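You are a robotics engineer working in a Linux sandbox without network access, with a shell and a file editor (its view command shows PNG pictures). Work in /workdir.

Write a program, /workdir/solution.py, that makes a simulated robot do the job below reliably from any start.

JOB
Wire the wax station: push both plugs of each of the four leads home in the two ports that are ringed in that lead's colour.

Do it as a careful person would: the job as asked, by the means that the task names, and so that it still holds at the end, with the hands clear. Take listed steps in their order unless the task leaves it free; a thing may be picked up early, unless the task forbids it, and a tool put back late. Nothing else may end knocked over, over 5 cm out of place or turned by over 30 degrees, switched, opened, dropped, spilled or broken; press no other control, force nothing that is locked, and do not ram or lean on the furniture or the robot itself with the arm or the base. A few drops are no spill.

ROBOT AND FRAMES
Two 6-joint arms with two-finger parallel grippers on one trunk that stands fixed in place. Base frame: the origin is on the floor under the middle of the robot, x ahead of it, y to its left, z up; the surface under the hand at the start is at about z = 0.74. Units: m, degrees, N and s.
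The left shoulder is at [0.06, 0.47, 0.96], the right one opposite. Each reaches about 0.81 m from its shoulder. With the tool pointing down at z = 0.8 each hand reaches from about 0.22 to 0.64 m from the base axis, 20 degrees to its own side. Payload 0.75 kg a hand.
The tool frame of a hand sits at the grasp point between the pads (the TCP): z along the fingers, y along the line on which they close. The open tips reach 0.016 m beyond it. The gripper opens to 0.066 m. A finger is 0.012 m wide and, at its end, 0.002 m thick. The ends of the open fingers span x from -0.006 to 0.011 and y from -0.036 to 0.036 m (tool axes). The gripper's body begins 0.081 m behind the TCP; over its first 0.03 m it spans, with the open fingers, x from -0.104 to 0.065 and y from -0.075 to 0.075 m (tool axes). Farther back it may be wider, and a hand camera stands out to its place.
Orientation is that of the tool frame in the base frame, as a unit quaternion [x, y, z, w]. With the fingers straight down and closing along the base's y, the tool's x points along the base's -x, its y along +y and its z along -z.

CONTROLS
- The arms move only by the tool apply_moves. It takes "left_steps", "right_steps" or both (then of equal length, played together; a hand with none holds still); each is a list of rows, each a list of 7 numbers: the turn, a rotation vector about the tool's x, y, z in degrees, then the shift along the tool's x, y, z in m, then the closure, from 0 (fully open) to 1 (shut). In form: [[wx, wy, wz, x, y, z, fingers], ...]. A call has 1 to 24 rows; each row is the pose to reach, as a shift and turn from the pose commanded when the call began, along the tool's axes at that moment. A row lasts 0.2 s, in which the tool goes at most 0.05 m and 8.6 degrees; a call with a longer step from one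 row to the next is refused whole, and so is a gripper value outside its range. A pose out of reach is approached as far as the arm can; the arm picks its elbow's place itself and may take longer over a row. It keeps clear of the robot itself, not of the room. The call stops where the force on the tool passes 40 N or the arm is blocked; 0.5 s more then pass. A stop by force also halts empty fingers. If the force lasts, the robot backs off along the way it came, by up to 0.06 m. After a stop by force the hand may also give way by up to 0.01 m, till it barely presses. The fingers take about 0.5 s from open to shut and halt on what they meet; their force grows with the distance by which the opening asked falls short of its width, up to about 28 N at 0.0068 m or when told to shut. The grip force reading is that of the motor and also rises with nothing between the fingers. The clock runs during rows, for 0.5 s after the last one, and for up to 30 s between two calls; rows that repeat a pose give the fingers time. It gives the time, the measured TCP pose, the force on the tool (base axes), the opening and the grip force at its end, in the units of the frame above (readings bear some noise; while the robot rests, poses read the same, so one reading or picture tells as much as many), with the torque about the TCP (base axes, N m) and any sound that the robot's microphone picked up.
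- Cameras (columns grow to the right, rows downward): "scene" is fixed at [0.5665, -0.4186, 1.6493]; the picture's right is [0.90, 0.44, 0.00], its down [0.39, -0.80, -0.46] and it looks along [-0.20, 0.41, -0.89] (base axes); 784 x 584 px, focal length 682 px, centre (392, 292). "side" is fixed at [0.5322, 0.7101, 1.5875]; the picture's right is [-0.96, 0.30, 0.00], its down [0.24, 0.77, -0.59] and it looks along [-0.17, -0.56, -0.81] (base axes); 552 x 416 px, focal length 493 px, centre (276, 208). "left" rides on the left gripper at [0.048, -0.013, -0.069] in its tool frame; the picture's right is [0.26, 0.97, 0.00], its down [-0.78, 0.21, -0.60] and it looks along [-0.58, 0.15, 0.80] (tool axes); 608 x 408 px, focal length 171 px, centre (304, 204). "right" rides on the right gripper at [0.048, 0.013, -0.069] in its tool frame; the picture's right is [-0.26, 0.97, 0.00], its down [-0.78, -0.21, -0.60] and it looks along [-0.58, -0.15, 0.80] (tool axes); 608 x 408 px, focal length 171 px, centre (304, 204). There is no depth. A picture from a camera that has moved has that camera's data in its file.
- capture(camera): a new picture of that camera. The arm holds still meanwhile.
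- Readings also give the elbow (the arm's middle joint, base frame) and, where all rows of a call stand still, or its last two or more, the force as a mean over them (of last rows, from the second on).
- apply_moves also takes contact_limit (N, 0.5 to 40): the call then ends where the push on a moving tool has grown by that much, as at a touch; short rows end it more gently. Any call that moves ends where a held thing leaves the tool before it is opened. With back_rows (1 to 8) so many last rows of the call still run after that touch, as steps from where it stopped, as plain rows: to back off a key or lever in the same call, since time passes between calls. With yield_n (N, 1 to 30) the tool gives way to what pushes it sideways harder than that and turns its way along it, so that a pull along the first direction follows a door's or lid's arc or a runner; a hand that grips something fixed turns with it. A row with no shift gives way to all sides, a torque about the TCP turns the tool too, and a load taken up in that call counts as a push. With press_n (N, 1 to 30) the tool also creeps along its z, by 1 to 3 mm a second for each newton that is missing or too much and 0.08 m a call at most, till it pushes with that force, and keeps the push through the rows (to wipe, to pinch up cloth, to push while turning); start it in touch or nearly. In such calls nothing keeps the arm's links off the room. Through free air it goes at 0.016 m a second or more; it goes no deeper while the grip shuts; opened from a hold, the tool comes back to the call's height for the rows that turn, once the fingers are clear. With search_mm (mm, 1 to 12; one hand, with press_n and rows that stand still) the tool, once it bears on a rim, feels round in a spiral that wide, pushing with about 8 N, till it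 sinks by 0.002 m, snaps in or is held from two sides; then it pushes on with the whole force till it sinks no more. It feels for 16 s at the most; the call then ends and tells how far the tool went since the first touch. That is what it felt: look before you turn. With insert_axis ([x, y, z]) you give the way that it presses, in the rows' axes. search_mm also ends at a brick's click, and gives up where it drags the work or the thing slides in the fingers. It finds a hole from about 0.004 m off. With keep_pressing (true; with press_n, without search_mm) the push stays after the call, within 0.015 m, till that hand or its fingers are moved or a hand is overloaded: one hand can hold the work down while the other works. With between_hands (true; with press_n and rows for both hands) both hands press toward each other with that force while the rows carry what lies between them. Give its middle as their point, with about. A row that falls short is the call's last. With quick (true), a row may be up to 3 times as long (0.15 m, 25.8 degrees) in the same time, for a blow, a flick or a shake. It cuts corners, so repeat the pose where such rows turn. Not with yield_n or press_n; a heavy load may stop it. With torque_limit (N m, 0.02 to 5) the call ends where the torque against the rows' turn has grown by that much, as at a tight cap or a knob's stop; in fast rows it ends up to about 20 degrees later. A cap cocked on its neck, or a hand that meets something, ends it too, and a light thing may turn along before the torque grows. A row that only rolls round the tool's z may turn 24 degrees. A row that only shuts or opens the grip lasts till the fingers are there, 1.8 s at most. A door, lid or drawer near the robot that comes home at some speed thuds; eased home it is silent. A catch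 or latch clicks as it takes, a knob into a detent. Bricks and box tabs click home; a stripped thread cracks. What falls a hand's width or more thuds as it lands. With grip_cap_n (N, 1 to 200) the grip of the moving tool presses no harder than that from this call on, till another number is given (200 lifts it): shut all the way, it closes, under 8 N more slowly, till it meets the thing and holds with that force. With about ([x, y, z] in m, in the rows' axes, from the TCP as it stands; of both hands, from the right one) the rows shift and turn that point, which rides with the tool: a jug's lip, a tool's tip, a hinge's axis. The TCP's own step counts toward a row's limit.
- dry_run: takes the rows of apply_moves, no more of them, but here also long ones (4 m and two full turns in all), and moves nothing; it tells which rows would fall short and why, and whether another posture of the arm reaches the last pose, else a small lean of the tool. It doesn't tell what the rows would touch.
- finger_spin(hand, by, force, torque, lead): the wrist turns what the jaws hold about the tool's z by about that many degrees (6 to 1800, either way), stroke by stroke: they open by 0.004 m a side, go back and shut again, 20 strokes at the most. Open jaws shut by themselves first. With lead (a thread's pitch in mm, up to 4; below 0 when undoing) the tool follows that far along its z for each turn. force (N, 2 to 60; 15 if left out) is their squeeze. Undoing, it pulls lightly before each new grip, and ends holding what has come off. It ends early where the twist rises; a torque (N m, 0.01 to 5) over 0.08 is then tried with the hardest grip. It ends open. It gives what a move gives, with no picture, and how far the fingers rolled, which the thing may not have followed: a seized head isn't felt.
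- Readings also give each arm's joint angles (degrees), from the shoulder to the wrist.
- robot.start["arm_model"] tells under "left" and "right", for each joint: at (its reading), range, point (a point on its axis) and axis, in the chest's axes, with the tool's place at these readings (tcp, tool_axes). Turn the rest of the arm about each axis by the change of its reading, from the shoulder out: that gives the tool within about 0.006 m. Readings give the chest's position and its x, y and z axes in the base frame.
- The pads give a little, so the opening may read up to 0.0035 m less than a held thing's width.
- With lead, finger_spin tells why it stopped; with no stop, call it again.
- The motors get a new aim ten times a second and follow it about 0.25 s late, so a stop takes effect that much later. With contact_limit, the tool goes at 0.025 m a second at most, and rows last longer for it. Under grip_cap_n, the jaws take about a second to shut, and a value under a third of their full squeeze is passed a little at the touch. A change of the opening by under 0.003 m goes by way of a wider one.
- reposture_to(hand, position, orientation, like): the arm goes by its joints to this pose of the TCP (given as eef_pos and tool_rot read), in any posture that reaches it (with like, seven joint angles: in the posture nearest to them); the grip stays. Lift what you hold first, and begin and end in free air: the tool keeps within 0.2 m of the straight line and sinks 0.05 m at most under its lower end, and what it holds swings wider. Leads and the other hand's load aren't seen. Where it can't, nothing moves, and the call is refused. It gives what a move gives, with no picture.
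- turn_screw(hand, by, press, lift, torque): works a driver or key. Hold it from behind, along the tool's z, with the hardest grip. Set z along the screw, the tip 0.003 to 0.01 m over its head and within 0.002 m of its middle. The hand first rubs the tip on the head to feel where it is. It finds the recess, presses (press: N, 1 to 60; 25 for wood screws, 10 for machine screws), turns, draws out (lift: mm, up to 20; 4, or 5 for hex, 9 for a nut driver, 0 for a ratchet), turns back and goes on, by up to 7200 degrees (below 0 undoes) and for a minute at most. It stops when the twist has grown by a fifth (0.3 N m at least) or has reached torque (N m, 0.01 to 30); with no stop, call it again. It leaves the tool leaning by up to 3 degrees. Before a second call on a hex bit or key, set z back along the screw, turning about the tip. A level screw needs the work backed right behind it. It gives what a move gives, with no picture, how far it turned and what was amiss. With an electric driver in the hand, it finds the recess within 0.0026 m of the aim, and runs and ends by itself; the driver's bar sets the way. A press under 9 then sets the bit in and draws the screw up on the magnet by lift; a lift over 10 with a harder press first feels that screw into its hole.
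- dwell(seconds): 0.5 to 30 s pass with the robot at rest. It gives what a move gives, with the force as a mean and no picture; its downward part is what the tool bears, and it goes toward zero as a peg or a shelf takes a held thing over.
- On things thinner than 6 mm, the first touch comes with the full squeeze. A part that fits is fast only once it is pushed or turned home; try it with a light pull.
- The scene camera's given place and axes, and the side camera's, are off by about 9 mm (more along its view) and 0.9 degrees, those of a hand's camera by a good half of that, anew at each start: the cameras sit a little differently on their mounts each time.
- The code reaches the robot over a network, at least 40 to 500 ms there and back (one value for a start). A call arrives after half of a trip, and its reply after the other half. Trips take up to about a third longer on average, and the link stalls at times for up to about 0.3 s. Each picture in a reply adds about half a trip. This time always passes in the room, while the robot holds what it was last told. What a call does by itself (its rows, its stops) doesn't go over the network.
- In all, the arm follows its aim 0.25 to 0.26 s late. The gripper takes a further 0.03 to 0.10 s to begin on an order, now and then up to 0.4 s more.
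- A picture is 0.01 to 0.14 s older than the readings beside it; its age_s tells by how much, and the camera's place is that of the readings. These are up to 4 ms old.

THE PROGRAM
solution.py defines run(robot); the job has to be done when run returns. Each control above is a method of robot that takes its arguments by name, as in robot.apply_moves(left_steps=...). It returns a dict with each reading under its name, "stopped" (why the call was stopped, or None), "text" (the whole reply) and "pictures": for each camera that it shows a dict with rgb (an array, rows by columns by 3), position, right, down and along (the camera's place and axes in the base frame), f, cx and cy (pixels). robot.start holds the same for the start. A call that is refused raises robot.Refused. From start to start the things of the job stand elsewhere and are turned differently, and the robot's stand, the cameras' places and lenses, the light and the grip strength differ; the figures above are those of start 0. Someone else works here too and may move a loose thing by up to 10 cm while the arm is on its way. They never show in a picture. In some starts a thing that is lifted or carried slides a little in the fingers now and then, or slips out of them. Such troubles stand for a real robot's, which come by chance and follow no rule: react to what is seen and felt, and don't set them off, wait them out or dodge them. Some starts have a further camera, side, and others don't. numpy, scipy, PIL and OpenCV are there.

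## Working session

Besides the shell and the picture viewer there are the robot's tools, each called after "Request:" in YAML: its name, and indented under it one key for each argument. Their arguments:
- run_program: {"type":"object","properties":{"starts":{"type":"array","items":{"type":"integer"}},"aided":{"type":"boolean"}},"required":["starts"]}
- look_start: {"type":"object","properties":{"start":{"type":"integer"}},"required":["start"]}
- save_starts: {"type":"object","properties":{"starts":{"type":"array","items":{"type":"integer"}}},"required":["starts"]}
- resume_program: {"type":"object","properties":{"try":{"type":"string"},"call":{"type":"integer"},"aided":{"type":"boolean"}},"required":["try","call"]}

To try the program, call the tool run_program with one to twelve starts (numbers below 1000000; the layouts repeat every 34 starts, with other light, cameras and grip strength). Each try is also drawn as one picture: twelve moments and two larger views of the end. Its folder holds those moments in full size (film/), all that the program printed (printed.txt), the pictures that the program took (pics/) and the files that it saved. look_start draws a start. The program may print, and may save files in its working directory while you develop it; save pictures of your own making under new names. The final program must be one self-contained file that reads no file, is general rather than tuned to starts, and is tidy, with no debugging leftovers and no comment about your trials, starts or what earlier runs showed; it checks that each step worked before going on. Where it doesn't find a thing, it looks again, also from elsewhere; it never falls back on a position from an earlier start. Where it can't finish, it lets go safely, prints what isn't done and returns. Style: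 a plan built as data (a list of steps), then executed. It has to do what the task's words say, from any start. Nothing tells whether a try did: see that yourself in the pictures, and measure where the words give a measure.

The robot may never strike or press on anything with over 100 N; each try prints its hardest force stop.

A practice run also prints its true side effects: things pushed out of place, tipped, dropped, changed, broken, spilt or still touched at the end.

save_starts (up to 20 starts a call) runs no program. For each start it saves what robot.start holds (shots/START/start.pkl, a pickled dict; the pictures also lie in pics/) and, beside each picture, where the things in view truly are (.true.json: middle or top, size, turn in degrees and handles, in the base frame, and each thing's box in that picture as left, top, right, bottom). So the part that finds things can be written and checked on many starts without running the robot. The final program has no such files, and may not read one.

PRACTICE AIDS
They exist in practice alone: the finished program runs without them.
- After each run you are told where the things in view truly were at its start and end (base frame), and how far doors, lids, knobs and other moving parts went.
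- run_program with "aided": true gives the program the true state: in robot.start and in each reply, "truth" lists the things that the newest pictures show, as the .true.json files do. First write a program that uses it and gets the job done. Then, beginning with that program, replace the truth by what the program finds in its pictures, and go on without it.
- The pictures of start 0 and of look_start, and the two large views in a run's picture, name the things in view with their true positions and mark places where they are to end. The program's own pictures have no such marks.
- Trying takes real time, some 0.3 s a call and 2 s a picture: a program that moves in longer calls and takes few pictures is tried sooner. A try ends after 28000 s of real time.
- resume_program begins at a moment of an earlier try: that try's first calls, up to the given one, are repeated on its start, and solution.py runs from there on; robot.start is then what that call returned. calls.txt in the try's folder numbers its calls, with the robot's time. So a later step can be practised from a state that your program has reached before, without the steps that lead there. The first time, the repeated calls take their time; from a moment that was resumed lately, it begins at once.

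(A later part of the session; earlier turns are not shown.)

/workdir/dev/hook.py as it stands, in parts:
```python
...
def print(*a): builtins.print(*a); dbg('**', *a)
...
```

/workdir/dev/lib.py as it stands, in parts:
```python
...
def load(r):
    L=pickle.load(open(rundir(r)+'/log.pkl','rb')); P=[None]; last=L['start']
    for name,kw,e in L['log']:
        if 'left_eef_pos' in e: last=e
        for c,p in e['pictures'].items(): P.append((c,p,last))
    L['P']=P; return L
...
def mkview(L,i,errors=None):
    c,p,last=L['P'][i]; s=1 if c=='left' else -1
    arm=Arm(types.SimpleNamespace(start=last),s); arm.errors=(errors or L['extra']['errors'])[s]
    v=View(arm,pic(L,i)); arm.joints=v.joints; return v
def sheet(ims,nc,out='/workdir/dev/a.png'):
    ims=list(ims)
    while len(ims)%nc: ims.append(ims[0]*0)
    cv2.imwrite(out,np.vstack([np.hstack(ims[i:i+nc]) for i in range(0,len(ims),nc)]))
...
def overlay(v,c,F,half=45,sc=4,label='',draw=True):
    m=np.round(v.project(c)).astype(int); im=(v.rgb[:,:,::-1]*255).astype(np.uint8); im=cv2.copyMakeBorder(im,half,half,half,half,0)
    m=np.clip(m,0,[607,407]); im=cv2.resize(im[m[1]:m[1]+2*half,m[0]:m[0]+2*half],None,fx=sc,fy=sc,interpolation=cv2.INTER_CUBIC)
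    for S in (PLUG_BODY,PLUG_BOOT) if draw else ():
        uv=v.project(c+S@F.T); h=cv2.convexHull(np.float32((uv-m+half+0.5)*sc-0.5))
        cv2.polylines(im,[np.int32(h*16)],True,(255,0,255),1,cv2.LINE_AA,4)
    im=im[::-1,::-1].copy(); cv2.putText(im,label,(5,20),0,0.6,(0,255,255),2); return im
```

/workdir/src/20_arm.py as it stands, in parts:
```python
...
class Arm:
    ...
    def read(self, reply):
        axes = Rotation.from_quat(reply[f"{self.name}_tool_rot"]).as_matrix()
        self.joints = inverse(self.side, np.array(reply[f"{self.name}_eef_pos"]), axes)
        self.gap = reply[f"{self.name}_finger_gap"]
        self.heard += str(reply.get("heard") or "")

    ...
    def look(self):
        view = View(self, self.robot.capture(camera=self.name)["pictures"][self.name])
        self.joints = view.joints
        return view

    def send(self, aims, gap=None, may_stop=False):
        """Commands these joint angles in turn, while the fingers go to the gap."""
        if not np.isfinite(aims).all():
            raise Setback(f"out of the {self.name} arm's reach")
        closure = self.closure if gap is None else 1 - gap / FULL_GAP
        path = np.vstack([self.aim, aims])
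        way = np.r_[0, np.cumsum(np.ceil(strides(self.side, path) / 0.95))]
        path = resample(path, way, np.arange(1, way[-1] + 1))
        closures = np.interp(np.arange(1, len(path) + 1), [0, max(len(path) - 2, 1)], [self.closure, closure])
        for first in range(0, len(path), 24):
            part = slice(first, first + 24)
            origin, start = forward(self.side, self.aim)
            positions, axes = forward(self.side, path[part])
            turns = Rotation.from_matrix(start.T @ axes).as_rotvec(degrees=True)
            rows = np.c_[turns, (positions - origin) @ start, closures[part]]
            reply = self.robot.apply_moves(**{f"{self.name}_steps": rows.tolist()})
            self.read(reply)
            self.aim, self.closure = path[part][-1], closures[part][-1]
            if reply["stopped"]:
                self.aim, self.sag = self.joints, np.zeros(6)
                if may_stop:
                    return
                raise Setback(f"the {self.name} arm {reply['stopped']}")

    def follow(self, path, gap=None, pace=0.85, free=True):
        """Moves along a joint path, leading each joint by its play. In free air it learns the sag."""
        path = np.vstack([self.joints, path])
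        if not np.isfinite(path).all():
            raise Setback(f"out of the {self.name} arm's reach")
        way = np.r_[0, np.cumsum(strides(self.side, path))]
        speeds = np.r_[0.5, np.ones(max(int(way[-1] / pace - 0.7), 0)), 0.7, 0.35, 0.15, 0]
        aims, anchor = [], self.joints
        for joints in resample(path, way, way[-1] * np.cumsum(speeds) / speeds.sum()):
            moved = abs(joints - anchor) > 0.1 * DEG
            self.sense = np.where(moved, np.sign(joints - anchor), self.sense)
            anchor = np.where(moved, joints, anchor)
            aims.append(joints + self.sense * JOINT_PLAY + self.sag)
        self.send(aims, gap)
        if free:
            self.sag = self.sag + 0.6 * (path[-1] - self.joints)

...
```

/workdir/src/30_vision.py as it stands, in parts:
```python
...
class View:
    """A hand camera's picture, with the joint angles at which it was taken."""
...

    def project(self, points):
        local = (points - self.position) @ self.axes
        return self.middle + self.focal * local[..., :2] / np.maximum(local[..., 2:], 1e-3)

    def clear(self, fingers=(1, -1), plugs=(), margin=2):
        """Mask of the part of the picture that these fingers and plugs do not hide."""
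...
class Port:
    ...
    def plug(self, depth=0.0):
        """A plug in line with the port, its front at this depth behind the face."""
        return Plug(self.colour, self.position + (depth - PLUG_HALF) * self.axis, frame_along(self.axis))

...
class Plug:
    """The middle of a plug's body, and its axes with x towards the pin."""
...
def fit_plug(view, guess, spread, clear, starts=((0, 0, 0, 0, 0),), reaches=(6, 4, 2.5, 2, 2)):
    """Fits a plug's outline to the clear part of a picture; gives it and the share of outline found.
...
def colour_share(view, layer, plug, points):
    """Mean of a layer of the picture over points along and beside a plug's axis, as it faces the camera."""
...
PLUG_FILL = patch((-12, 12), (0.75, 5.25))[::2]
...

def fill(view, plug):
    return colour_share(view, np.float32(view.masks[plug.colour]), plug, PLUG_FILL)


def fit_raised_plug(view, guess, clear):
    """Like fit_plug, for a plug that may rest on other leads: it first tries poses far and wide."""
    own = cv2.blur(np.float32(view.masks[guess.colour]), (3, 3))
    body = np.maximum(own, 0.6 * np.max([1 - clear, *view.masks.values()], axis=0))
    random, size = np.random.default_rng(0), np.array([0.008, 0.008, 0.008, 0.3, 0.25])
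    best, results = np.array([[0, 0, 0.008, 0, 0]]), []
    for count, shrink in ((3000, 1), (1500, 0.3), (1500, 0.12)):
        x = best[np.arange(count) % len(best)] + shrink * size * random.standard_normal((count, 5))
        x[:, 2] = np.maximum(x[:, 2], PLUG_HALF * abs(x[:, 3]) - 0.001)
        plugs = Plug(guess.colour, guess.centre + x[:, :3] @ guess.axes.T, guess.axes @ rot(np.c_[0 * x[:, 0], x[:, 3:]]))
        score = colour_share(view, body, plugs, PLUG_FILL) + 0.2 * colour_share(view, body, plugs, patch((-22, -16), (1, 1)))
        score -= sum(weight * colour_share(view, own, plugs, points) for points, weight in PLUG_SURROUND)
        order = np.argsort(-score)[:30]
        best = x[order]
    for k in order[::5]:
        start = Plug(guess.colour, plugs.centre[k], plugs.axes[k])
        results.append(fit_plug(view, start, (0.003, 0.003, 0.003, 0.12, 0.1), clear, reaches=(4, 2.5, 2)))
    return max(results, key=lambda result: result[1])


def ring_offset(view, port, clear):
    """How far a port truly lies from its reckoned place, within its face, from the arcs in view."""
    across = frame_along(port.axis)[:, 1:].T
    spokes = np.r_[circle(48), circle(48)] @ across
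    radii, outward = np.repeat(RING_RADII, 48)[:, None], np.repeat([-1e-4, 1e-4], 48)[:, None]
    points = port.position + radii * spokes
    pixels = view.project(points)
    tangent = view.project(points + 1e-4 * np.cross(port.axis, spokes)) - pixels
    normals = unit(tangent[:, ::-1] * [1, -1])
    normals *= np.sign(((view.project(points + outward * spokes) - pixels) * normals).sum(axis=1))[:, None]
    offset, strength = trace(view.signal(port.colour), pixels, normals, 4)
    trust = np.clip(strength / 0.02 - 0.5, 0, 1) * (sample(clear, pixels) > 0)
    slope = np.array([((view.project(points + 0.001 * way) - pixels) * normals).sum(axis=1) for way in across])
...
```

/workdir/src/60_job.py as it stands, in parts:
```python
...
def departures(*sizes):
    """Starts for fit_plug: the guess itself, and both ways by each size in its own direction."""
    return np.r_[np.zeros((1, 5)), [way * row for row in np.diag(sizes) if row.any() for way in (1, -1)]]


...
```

```bash
cd /workdir && python3 dev/br.py 014_start1 630 2000 | cut -c1-260 | head -120; ls runs/014_start1; python3 -c "
import json
T=json.load(open('shots/1/pics/000_scene.true.json'))
print(T.keys())
for t in T['things']: print({k:v for k,v in t.items() if k!='corners'})
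"
```

```text
[630 t1236 p100] PLAN 
[636 t1250 p103] PLAN  b[434, -71, 745]-87
[636 t1250 p103] MOVE cost 0.04 b[434, -71, 745]-87 port y -0.037 hold [1.7 0. 13.8] tilt 30 roll 8 gap 0.024 seat -25 tail None crowd 0.00
      left hand: seat it.
      p104 fit [-3. 1. -0.4] p0.1 y6.4 s0.35
[638 t1258 p104] ** Step 'hover' failed: the plug is not where it was.
      (review)
[640 t1263 p105] PLAN  b[505, -39, 745]-27
[640 t1263 p105] MOVE cost 3.47 b[505, -39, 745]-27 port y -0.037 hold [-5. 0. 18.7] tilt 25 roll 24 gap 0.019 seat None tail None crowd 0.00
      right hand: lay it.
      p106 fit [0. 0. 0.] p-0.0 y0.0 s0.00
[643 t1275 p106] ** Step 'hover' failed: the plug is not where it was.
      (review)
[645 t1280 p107] PLAN  b[433, -55, 744]-88
[645 t1280 p107] MOVE cost 0.73 b[433, -55, 744]-88 port y -0.037 hold [1. 0. 12.4] tilt -25 roll 0 gap 0.019 seat None tail None crowd 0.00
      right hand: lay it.
      p108 fit [-0.3 1. 0.1] p-0.1 y-2.8 s0.26
[647 t1287 p108] ** Step 'hover' failed: the plug is not where it was.
      (review)
[649 t1294 p109] PLAN  b[433, -53, 744]-91
[649 t1294 p109] MOVE cost 2.02 b[433, -53, 744]-91 port y -0.037 hold [1.7 0. 13.8] tilt 30 roll 8 gap 0.019 seat -25 tail None crowd 0.03
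      left hand: seat it.
      p110 fit [4.6 0.2 1.] p-0.4 y3.6 s0.39
[652 t1305 p110] ** Step 'hover' failed: the plug is not where it was.
[652 t1305 p110] PLAN  b[433, -53, 744]-91?
[652 t1305 p110] MOVE cost 5.00 b[499, -173, 783]-1 port y -0.173 hold [1.2 0. 12.8] tilt 30 roll 0 gap 0.024 seat 0 tail b[433, -53, 744]-91? crowd 0.00
      right hand: seat it.
      p111 fit [-1.1 0.6 0.6] p-0.6 y-2.6 s0.50 S down [-1.1 -2.4 -1.5] gap 11.3 -0:-1.3(-0.1,0.7) -0:-2.6(-0.2,0.6) -6:-7.6 POP -12:-28.9 STOP stopped in row 12 (right hand): the force on the tool passed its limit THUD
[665 t1335 p111] ** Step 'tow' failed: the right arm stopped in row 12 (right hand): the force on the tool passed its limit at 40 N (the readings are from after the stop); the commanded pose is now the measured one.
      (review)
[670 t1344 p112] PLAN  b[502, -14, 745]-19
[670 t1344 p112] MOVE cost 4.63 b[502, -14, 745]-19 port y -0.037 hold [-0.8 0. 15.3] tilt 30 roll 8 gap 0.019 seat 10 tail None crowd 0.01
      right hand: seat it.
      p113 fit [0. 0.7 0.] p-0.0 y-0.1 s0.02
[672 t1349 p113] ** Step 'hover' failed: the plug is not where it was.
[672 t1349 p113] PLAN  b[502, -14, 745]-19?
      POP, THUD
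[674 t1355 p114] PLAN  b[384, -185, 745]-131 b[502, -14, 745]-19?
[674 t1355 p114] MOVE cost 2.38 b[384, -185, 745]-131 port y -0.173 hold [1.2 0. 14.7] tilt -5 roll 0 gap 0.019 seat None tail None crowd 0.00
      right hand: lay it.
      p115 fit [0.3 0.7 0.9] p0.0 y-1.7 s0.86 S down [1.7 1.3 1.2] gap 11.6 down [2.9 1.5 2.8] (review)
[688 t1388 p116] PLAN  b[348, -168, 745]-135 b[378, -54, 744]-179
[688 t1388 p116] MOVE cost 2.74 b[348, -168, 745]-135 port y -0.173 hold [0.8 0. 10.2] tilt -5 roll 0 gap 0.019 seat None tail None crowd 0.00
      right hand: lay it.
      p117 fit [-0.7 -0. 0.7] p0.3 y-0.1 s0.88 S down [3.3 2.6 2.5] gap 11.6 down [3.9 3.7 2.] (review)
[702 t1421 p118] PLAN  b[368, -209, 744]-122 b[375, -56, 745]179
[702 t1421 p118] MOVE cost 3.02 b[368, -209, 744]-122 port y -0.173 hold [2.2 0. 14.6] tilt 30 roll -15 gap 0.024 seat 0 tail None crowd 0.00
      right hand: seat it.
      p119 fit [0.5 -1.2 0.8] p-0.3 y-0.8 s0.88 S down [0.3 -0.3 3.6] gap 11.4
      p120 fit [-1.6 -0.4 1.5] p3.1 y1.1 s0.57 ring[-0.2 0.1] S 0:-17.7(-2.0,-0.1) 0:-15.6(-0.3,-0.5) 0:-12.0(0.2,0.0) 0:-11.0(1.0,-0.3) 4:-10.5(1.2,-0.0) 8:-10.6 12:-9.4 -0:-16.7(2.5,-0.9)
      p121 fit [-1. -0. 0.2] p0.3 y-1.4 s0.68 ring[0 0.] S 0:-17.4(-0.2,0.0) 0:-15.0(0.6,0.6) 0:-12.0(-0.3,0.3) 0:-10.4(-0.4,0.3) 4:-8.9(-0.3,0.3) 8:-8.6 12:-7.9 -0:-15.5(0.9,0.4)
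      p122 fit [-0.4 -0. 0.3] p0.9 y-0.3 s0.68 ring[-0.3 -0.2] S 0:-18.0(-0.3,0.1) 0:-15.2(0.4,0.9) 0:-12.6(-0.3,1.2) 0:-10.8(-0.3,1.2) 4:-9.2(-0.4,1.3) 8:-9.0 12:-8.6 -0:-15.5(0.2,1.0)
      p123 fit [-0. 0. 0.] p-0.0 y-0.1 s0.69 ring[0 -0.] S 0:-19.0(-0.6,-1.5) 0:-15.1(-0.6,-1.0) 0:-12.6(1.0,-1.1) 0:-12.3(1.8,-3.0) 4:-12.3(1.9,-3.2) 8:-12.2 12:-12.2
      p124 fit [-0.1 0. 0.1] p0.2 y0.1 s0.72 ring[0.2 -0.2] S 0:-18.4(2.2,-0.5) 0:-16.1(2.1,-0.7) 0:-12.9(2.2,-0.3) 0:-12.5(2.6,-1.3) 4:-12.3(2.6,-1.5) 8:-12.3 12:-12.2
      p125 fit [-0. 0. 0.] p-0.4 y-0.3 s0.71 ring[0.3 -0.1] S 0:-18.9(-1.2,-0.6) 0:-15.5(-1.1,0.2) 0:-12.1(-1.0,-0.5) 0:-11.7(-0.7,-0.7) 4:-11.5(-0.3,-0.5) 8:-9.9 12:-8.7 -0:-15.1(1.5,-0.4)
[773 t1545 p125] ** Step 'seat' failed: the plug does not go in.
      down [2.6 1.7 3.2] (review)
[780 t1560 p126] PLAN  b[445, -145, 745]-66 b[375, -56, 745]179?
[780 t1560 p126] MOVE cost 1.43 b[445, -145, 745]-66 port y -0.173 hold [0.8 0. 10.2] tilt 5 roll 0 gap 0.019 seat None tail None crowd 0.00
      right hand: lay it.
      p127 fit [-0.4 -0.5 0.4] p-0.4 y0.0 s0.97 S down [2.7 1.5 2.3] gap 11.7 down [0.7 2.1 1.2] (review)
[795 t1598 p128] PLAN  b[371, -63, 744]175 b[359, -121, 745]-104
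[795 t1598 p128] MOVE cost 3.75 b[359, -121, 745]-104 port y -0.173 hold [1.2 0. 12.8] tilt 30 roll 0 gap 0.024 seat 0 tail None crowd 0.00
      right hand: seat it.
      p129 fit [0.3 -1.3 0.7] p-1.6 y-0.6 s0.94 S down [-0.4 0.3 2.5] gap 11.6
      p130 fit [-1.7 -0.5 1.1] p0.7 y0.6 s0.46 ring[-0.1 0.2] S 0:-19.3(-0.6,-1.2) 0:-15.1(-0.8,0.2) 0:-12.1(1.1,1.0) S 0:-17.1(1.0,0.4) 0:-15.4(-0.9,-0.0) 0:-11.8(1.2,0.9) S 0:-17.9(-0.1,0.0) 0:-15.6(-0.2,0.5) 0:-11.4(-0.4,0.1) 0:-10.2(0.0,0.6) 4:-9.8(0.0,0.7
      p131 fit [0.7 0. 0.1] p-0.2 y-0.2 s0.52
[829 t1663 p131] PLAN  b[371, -63, 744]175?
      ring[0.1 0.5]
      p132 fit [-0.2 0.8 -0.1] p0.6 y-2.2 s0.51 ring[-0.1 -0.1]
      p133 fit [0.8 -0.1 0.1] p-0.4 y0.5 s0.51 ring[-0.2 0.]
      p134 fit [0.9 -0. 0.1] p-0.3 y0.7 s0.80 ring[0.1 0.2]
      p135 fit [-0.6 -0.4 0.] p0.3 y1.0 s0.68 ring[-0.3 0.6]
      p136 fit [0. -0.3 -0.] p0.2 y0.9 s0.80 ring[-0.3 0.4]
      p137 fit [0.8 0.1 0.1] p-0.4 y-0.1 s0.81
[842 t1690 p137] PLAN  b[371, -63, 744]175?
[843 t1695 p137] ** Not done: no plug is seen home in the blue port at y = -0.04 m.
[843 t1695 p137] END real 2503 cpu 180
     
calls.txt
dbg.txt
film
film.png
log.pkl
pics
printed.txt
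solution.py
dict_keys(['time_s', 'things'])
{'name': 'green lead', 'centre': [0.286, -0.113, 0.743], 'top_z': 0.746, 'box': [322, 131, 439, 283]}
{'name': 'green plug', 'centre': [0.243, 0.129, 0.746], 'size': [0.013, 0.013, 0.048], 'yaw': -170.0, 'tilt': 90, 'foot_top_z': [0.739, 0.754], 'box': [448, 295, 462, 313]}
{'name': 'green plug', 'centre': [0.33, -0.355, 0.746], 'size': [0.013, 0.013, 0.048], 'yaw': 11.0, 'tilt': 90, 'foot_top_z': [0.739, 0.754], 'box': [310, 116, 324, 132]}
{'name': 'red lead', 'centre': [0.296, 0.093, 0.743], 'top_z': 0.746, 'box': [360, 206, 484, 399]}
{'name': 'red plug', 'centre': [0.27, 0.338, 0.746], 'size': [0.013, 0.013, 0.048], 'yaw': -174.0, 'tilt': 90, 'foot_top_z': [0.739, 0.754], 'box': [482, 398, 499, 423]}
{'name': 'red plug', 'centre': [0.323, -0.151, 0.746], 'size': [0.013, 0.013, 0.048], 'yaw': 7.0, 'tilt': 90, 'foot_top_z': [0.739, 0.754], 'box': [349, 188, 362, 207]}
{'name': 'blue lead', 'centre': [0.479, -0.104, 0.742], 'top_z': 0.746, 'box': [257, 152, 316, 343]}
{'name': 'blue plug', 'centre': [0.497, 0.141, 0.746], 'size': [0.013, 0.013, 0.048], 'yaw': 173.0, 'tilt': 90, 'foot_top_z': [0.74, 0.753], 'box': [313, 343, 324, 368]}
{'name': 'blue plug', 'centre': [0.461, -0.349, 0.746], 'size': [0.013, 0.013, 0.048], 'yaw': -3.0, 'tilt': 90, 'foot_top_z': [0.739, 0.753], 'box': [251, 135, 260, 153]}
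{'name': 'yellow lead', 'centre': [0.437, 0.189, 0.743], 'top_z': 0.746, 'box': [312, 265, 420, 486]}
{'name': 'yellow plug', 'centre': [0.425, 0.436, 0.746], 'size': [0.013, 0.013, 0.052], 'yaw': 3.0, 'tilt': 90, 'foot_top_z': [0.739, 0.754], 'box': [417, 486, 434, 518]}
{'name': 'yellow plug', 'centre': [0.448, -0.059, 0.746], 'size': [0.013, 0.013, 0.052], 'yaw': -178.0, 'tilt': 90, 'foot_top_z': [0.739, 0.754], 'box': [302, 244, 315, 266]}
```

View /workdir/start0/pics/000_scene.png

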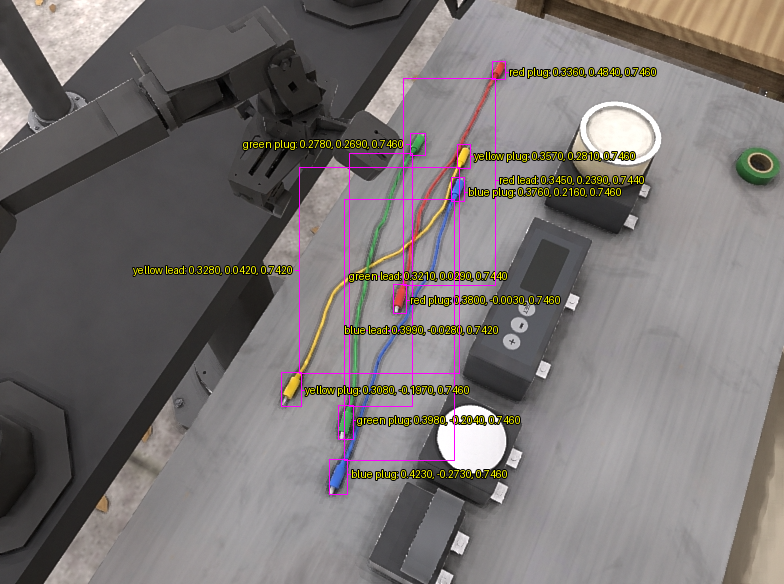

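```bash
cd /workdir && cp -r src src_v14 && python3 - <<'EOF'
import re
def sub(f, a, b, n=1):
    s=open(f).read(); assert s.count(a)>=1,(f,a); assert n!=1 or s.count(a)==1,(f,a,s.count(a)); open(f,'w').write(s.replace(a,b))
A='src/20_arm.py'
sub(A,'''        view = View(self, self.robot.capture(camera=self.name)["pictures"][self.name])
''','''        reply = self.robot.capture(camera=self.name)
        self.heard += str(reply.get("heard") or "")
        view = View(self, reply["pictures"][self.name])
''')
sub(A,'def send(self, aims, gap=None, may_stop=False):','def send(self, aims, gap=None, may_stop=False, **options):')
sub(A,'''rows.tolist()})''','''rows.tolist()}, **options)''')
sub(A,'def follow(self, path, gap=None, pace=0.85, free=True):','def follow(self, path, gap=None, pace=0.85, free=True, **options):')
sub(A,'''        self.send(aims, gap)
''','''        self.send(aims, gap, **options)
''')

V='src/30_vision.py'
sub(V,'''def fill(view, plug):
    return colour_share(view, np.float32(view.masks[plug.colour]), plug, PLUG_FILL)
''','''def fill(view, plug, clear):
    """How much of a plug's body shows its colour; what is hidden counts in part."""
    return colour_share(view, view.body(plug.colour, clear), plug, PLUG_FILL)
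''')
sub(V,'''    own = cv2.blur(np.float32(view.masks[guess.colour]), (3, 3))
    body = np.maximum(own, 0.6 * np.max([1 - clear, *view.masks.values()], axis=0))
''','''    own, body = cv2.blur(np.float32(view.masks[guess.colour]), (3, 3)), view.body(guess.colour, clear)
''')
sub(V,'''    def project(self, points):''','''    def body(self, colour, clear):
        """Where a thing of this colour may be: where it shows, and less surely behind fingers and leads."""
        return np.float32(np.maximum(self.masks[colour], 0.6 * np.max([1 - clear, *self.masks.values()], axis=0)))

    def project(self, points):''')
EOF
cat > dev/fills.py <<'EOF'
exec(open('/workdir/dev/lib.py').read())
for r in sys.argv[1:]:
    L=load(r); out={}
    for f in L['fits']:
        i=f['pic']
        if i<=16 or i not in L['views']: continue
        s,e=L['views'][i]; v=mkview(L,i,{s:e}); p=Plug(f['colour'],*f['fit'])
        kind='map' if not f['multi'] else 'table' if p.centre[2]<0.77 else 'port/hand'
        out.setdefault(kind,[]).append((i,f['colour'][0],f['share'],float(fill(v,p,v.clear()))))
    for k,v in out.items():
        print(r,k,' '.join(f'{i}{c}:{s:.2f}/{f:.2f}' for i,c,s,f in v if f<0.97 or s<0.6), '| good',sum(f>=0.97 and s>=0.6 for i,c,s,f in v))
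EOF
python3 dev/fills.py 014_start1 014_start2 011_start0
```

```text
014_start1 table 54y:0.50/0.94 69r:0.39/0.99 75r:0.29/0.69 77r:0.43/0.69 79r:0.25/0.75 81r:0.27/0.55 97b:0.37/0.71 99b:0.39/0.47 104b:0.35/0.27 106b:0.00/0.03 108b:0.26/0.48 110b:0.39/0.36 113b:0.02/0.39 117b:0.88/0.96 | good 14
014_start1 port/hand 18b:0.56/1.00 19b:0.48/1.00 20b:0.56/1.00 21b:0.60/1.00 23b:0.60/1.00 32b:0.60/1.00 33b:0.52/1.00 42b:0.58/1.00 49g:0.50/0.99 50g:0.48/1.00 55y:0.39/0.99 93b:0.26/1.00 111b:0.50/1.00 120b:0.57/1.00 130b:0.46/1.00 131b:0.52/1.00 132g:0.51/1.00 133g:0.51/0.76 | good 38
014_start1 map 28y:0.10/0.65 29b:0.67/0.95 34b:0.82/0.91 47r:0.79/0.87 47b:0.25/0.55 51y:0.16/0.63 51y:0.05/0.61 51y:0.04/0.65 51y:0.12/0.57 53r:0.62/0.69 53y:0.23/0.67 53y:0.23/0.68 53g:0.16/0.59 53b:0.33/0.54 53b:0.20/0.93 68r:0.50/0.99 68b:0.27/0.61 70r:0.33/1.00 70b:0.38/0.54 73r:0.36/0.89 73y:0.28/0.65 73y:0.44/0.59 73y:0.20/0.63 73y:0.20/0.62 73y:0.36/0.70 73y:0.20/0.75 73b:0.36/0.52 74g:0.13/0.57 76r:0.50/0.91 76b:0.33/0.59 76b:0.19/0.57 76b:0.33/0.50 76b:0.34/0.50 78r:0.47/0.93 78y:0.38/0.72 78b:0.22/0.56 80r:0.52/0.90 80y:0.41/0.56 80b:0.40/0.54 80b:0.24/0.60 80b:0.24/0.60 85b:0.27/0.60 85b:0.35/0.70 85b:0.21/0.45 96y:0.15/0.54 96b:0.54/0.99 96b:0.40/0.96 98y:0.20/0.55 98b:0.43/0.92 98b:0.50/0.90 100b:0.24/0.66 103y:0.59/0.61 103y:0.44/0.53 103y:0.77/0.66 103b:0.44/0.99 103b:0.29/0.96 105b:0.26/0.67 105b:0.29/0.67 105b:0.41/0.79 107y:0.26/0.62 107b:0.48/0.99 109y:0.17/0.61 109b:0.52/0.99 109b:0.43/0.97 112y:0.39/0.66 112b:0.45/0.95 114b:0.74/0.92 126b:0.05/0.91 126b:0.16/0.64 126b:0.16/0.64 126b:0.16/0.63 128b:0.36/0.58 128b:0.36/0.59 | good 23
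014_start2 table  | good 9
014_start2 port/hand  | good 29
014_start2 map 24r:0.26/0.59 24r:0.23/0.56 24b:0.91/0.93 28y:0.13/0.66 28b:0.59/0.98 52y:0.17/0.66 52y:0.17/0.66 52y:0.17/0.65 52y:0.25/0.63 | good 11
011_start0 table  | good 12
011_start0 port/hand 22g:0.66/0.95 23g:0.64/0.95 27r:0.80/0.96 28r:0.59/1.00 33b:0.80/0.95 34b:0.82/0.95 35b:0.86/0.95 36b:0.87/0.95 37b:0.54/0.93 41b:0.54/1.00 42b:0.40/1.00 43b:0.35/0.99 51b:0.58/1.00 52b:0.56/0.99 53b:0.60/0.99 57y:0.64/0.95 58y:0.50/0.95 62r:0.84/0.96 69y:0.94/0.97 71y:0.71/0.97 73y:0.93/0.97 74y:0.86/0.97 | good 21
011_start0 map 20y:0.99/0.92 25y:0.93/0.94 38r:0.75/0.78 38r:0.97/0.79 38b:0.08/0.64 44r:0.72/0.93 60r:0.45/0.92 | good 15
```

```bash
cd /workdir && cat > dev/v3.py <<'EOF'
exec(open('/workdir/dev/lib.py').read())
L=load(sys.argv[1]); ims=[]
for a in sys.argv[2:]:
    i,c=int(a[:-1]),a[-1]
    for f in L['fits']:
        if f['pic']==i and f['colour'][0]==c and f['share']>0.3:
            s,e=L['views'][i]; v=mkview(L,i,{s:e}); p=Plug(f['colour'],*f['fit'])
            ims.append(overlay(v,*f['fit'],half=24,sc=6,label=f"{a} {f['share']:.2f} {fill(v,p,v.clear()):.2f}"))
sheet(ims,5)
EOF
python3 dev/v3.py 014_start1 96b 98b 103b 107b 109b 53r 68r 70r 76r 103y 29b 34b
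```

```text
(no output)
```

View /workdir/dev/a.png

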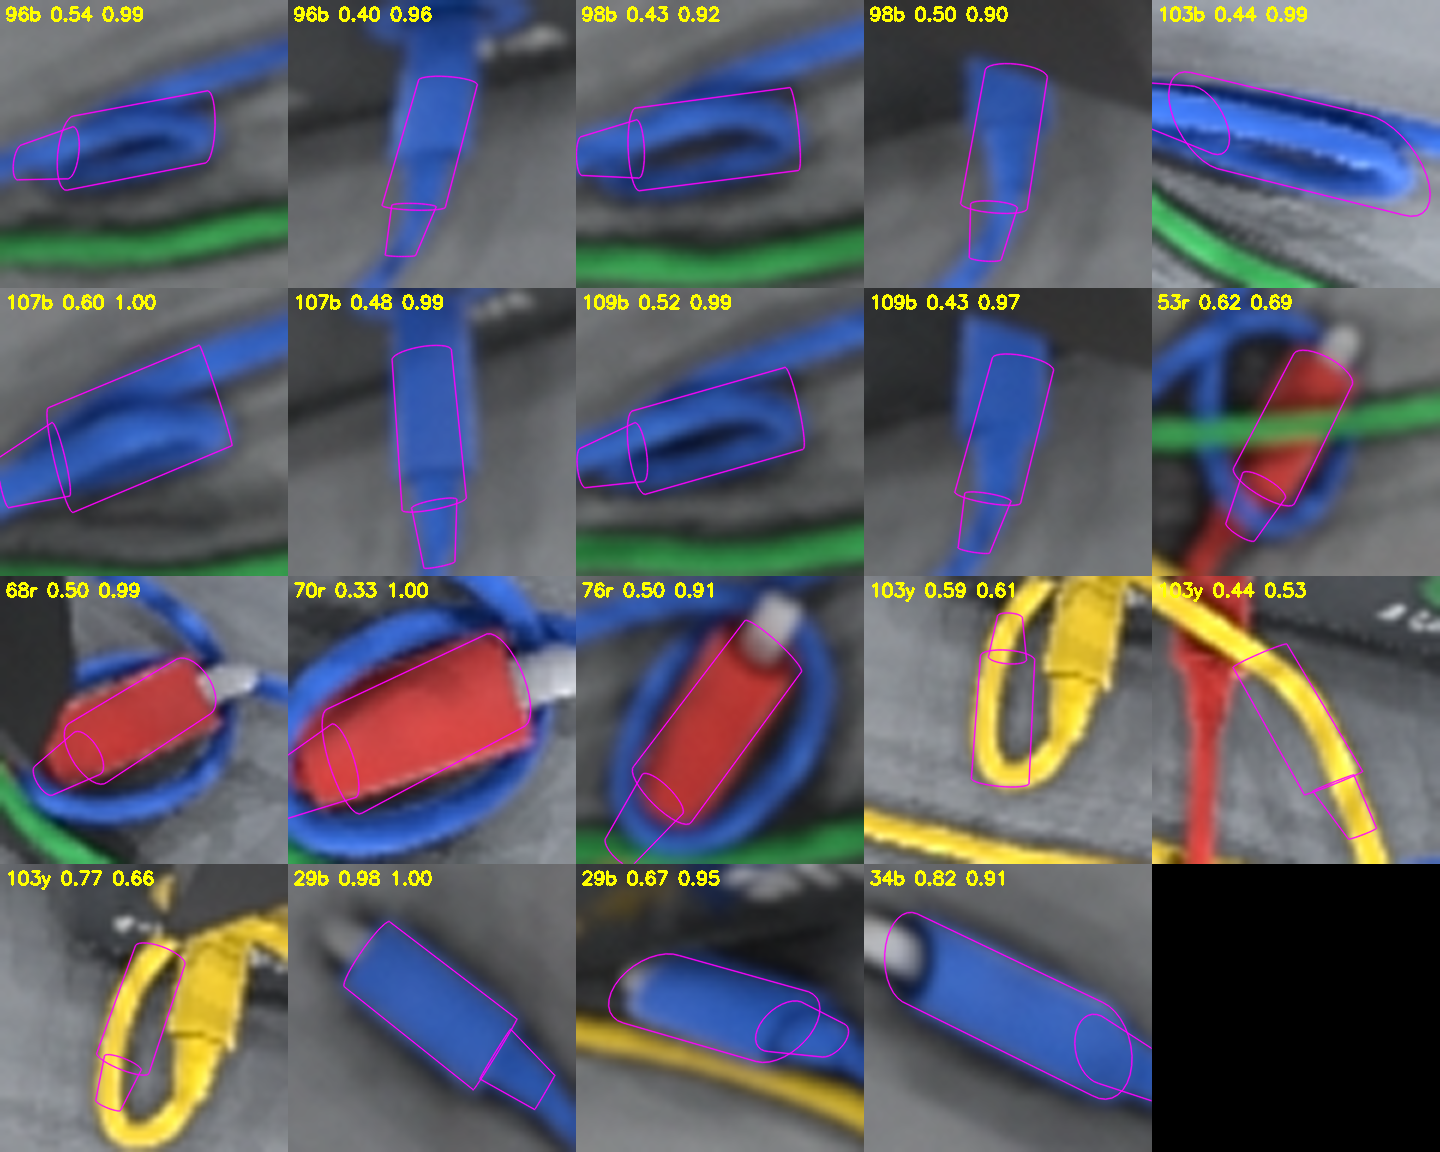

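```bash
cd /workdir && python3 - <<'EOF'
def sub(f, a, b, n=1):
    s=open(f).read(); assert s.count(a)>=1,(f,a); assert n!=1 or s.count(a)==1,(f,a,s.count(a)); open(f,'w').write(s.replace(a,b))
V='src/30_vision.py'
sub(V,'''    return max(results, key=lambda result: result[1])


def ring_offset''','''    return max(results, key=lambda result: result[1])


def fit_loose_plug(view, guess, clear, **options):
    """Fits a plug on or over the table; gives it and how surely it is a plug rather than a loop of lead."""
    def judged(plug, share):
        return plug, share * np.clip((fill(view, plug, clear) - 0.5) / 0.35, 0, 1)

    results = [judged(*fit_plug(view, guess, (0.004, 0.004, 0.0018, 0.06, 0.12), clear, **options))]
    if results[0][1] < 0.75 and fill(view, guess, clear) > 0.65:
        results.append(judged(*fit_raised_plug(view, guess, clear)))
    return max(results, key=lambda result: result[1])


def ring_offset''')
EOF
cat > dev/fills.py <<'EOF'
exec(open('/workdir/dev/lib.py').read())
ims=[]
for r in sys.argv[1:]:
    L=load(r); out={}
    for f in L['fits']:
        i=f['pic']
        if i<=16 or i not in L['views'] or f['fit'][0][2]>0.77 or f['share']>0.8: continue
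        s,e=L['views'][i]; v=mkview(L,i,{s:e}); g=Plug(f['colour'],*f['guess'])
        p,q=fit_loose_plug(v,g,v.clear(),**(dict(starts=departures(0.006,0.005,0,0,0)) if f['multi'] else dict(reaches=(3,2,2))))
        if q>0.36: ims.append(overlay(v,p.centre,p.axes,half=40 if f['multi'] else 20,sc=2.5 if f['multi'] else 5,label=f"{i}{f['colour'][0]}{'H' if f['multi'] else ''} {f['share']:.2f}>{q:.2f} z{p.centre[2]*1000-745:.0f}"))
sheet(ims,8)
EOF
time python3 dev/fills.py 014_start1 014_start2 011_start0
```

```text
real	0m33.554s
user	0m32.608s
sys	0m1.165s
```

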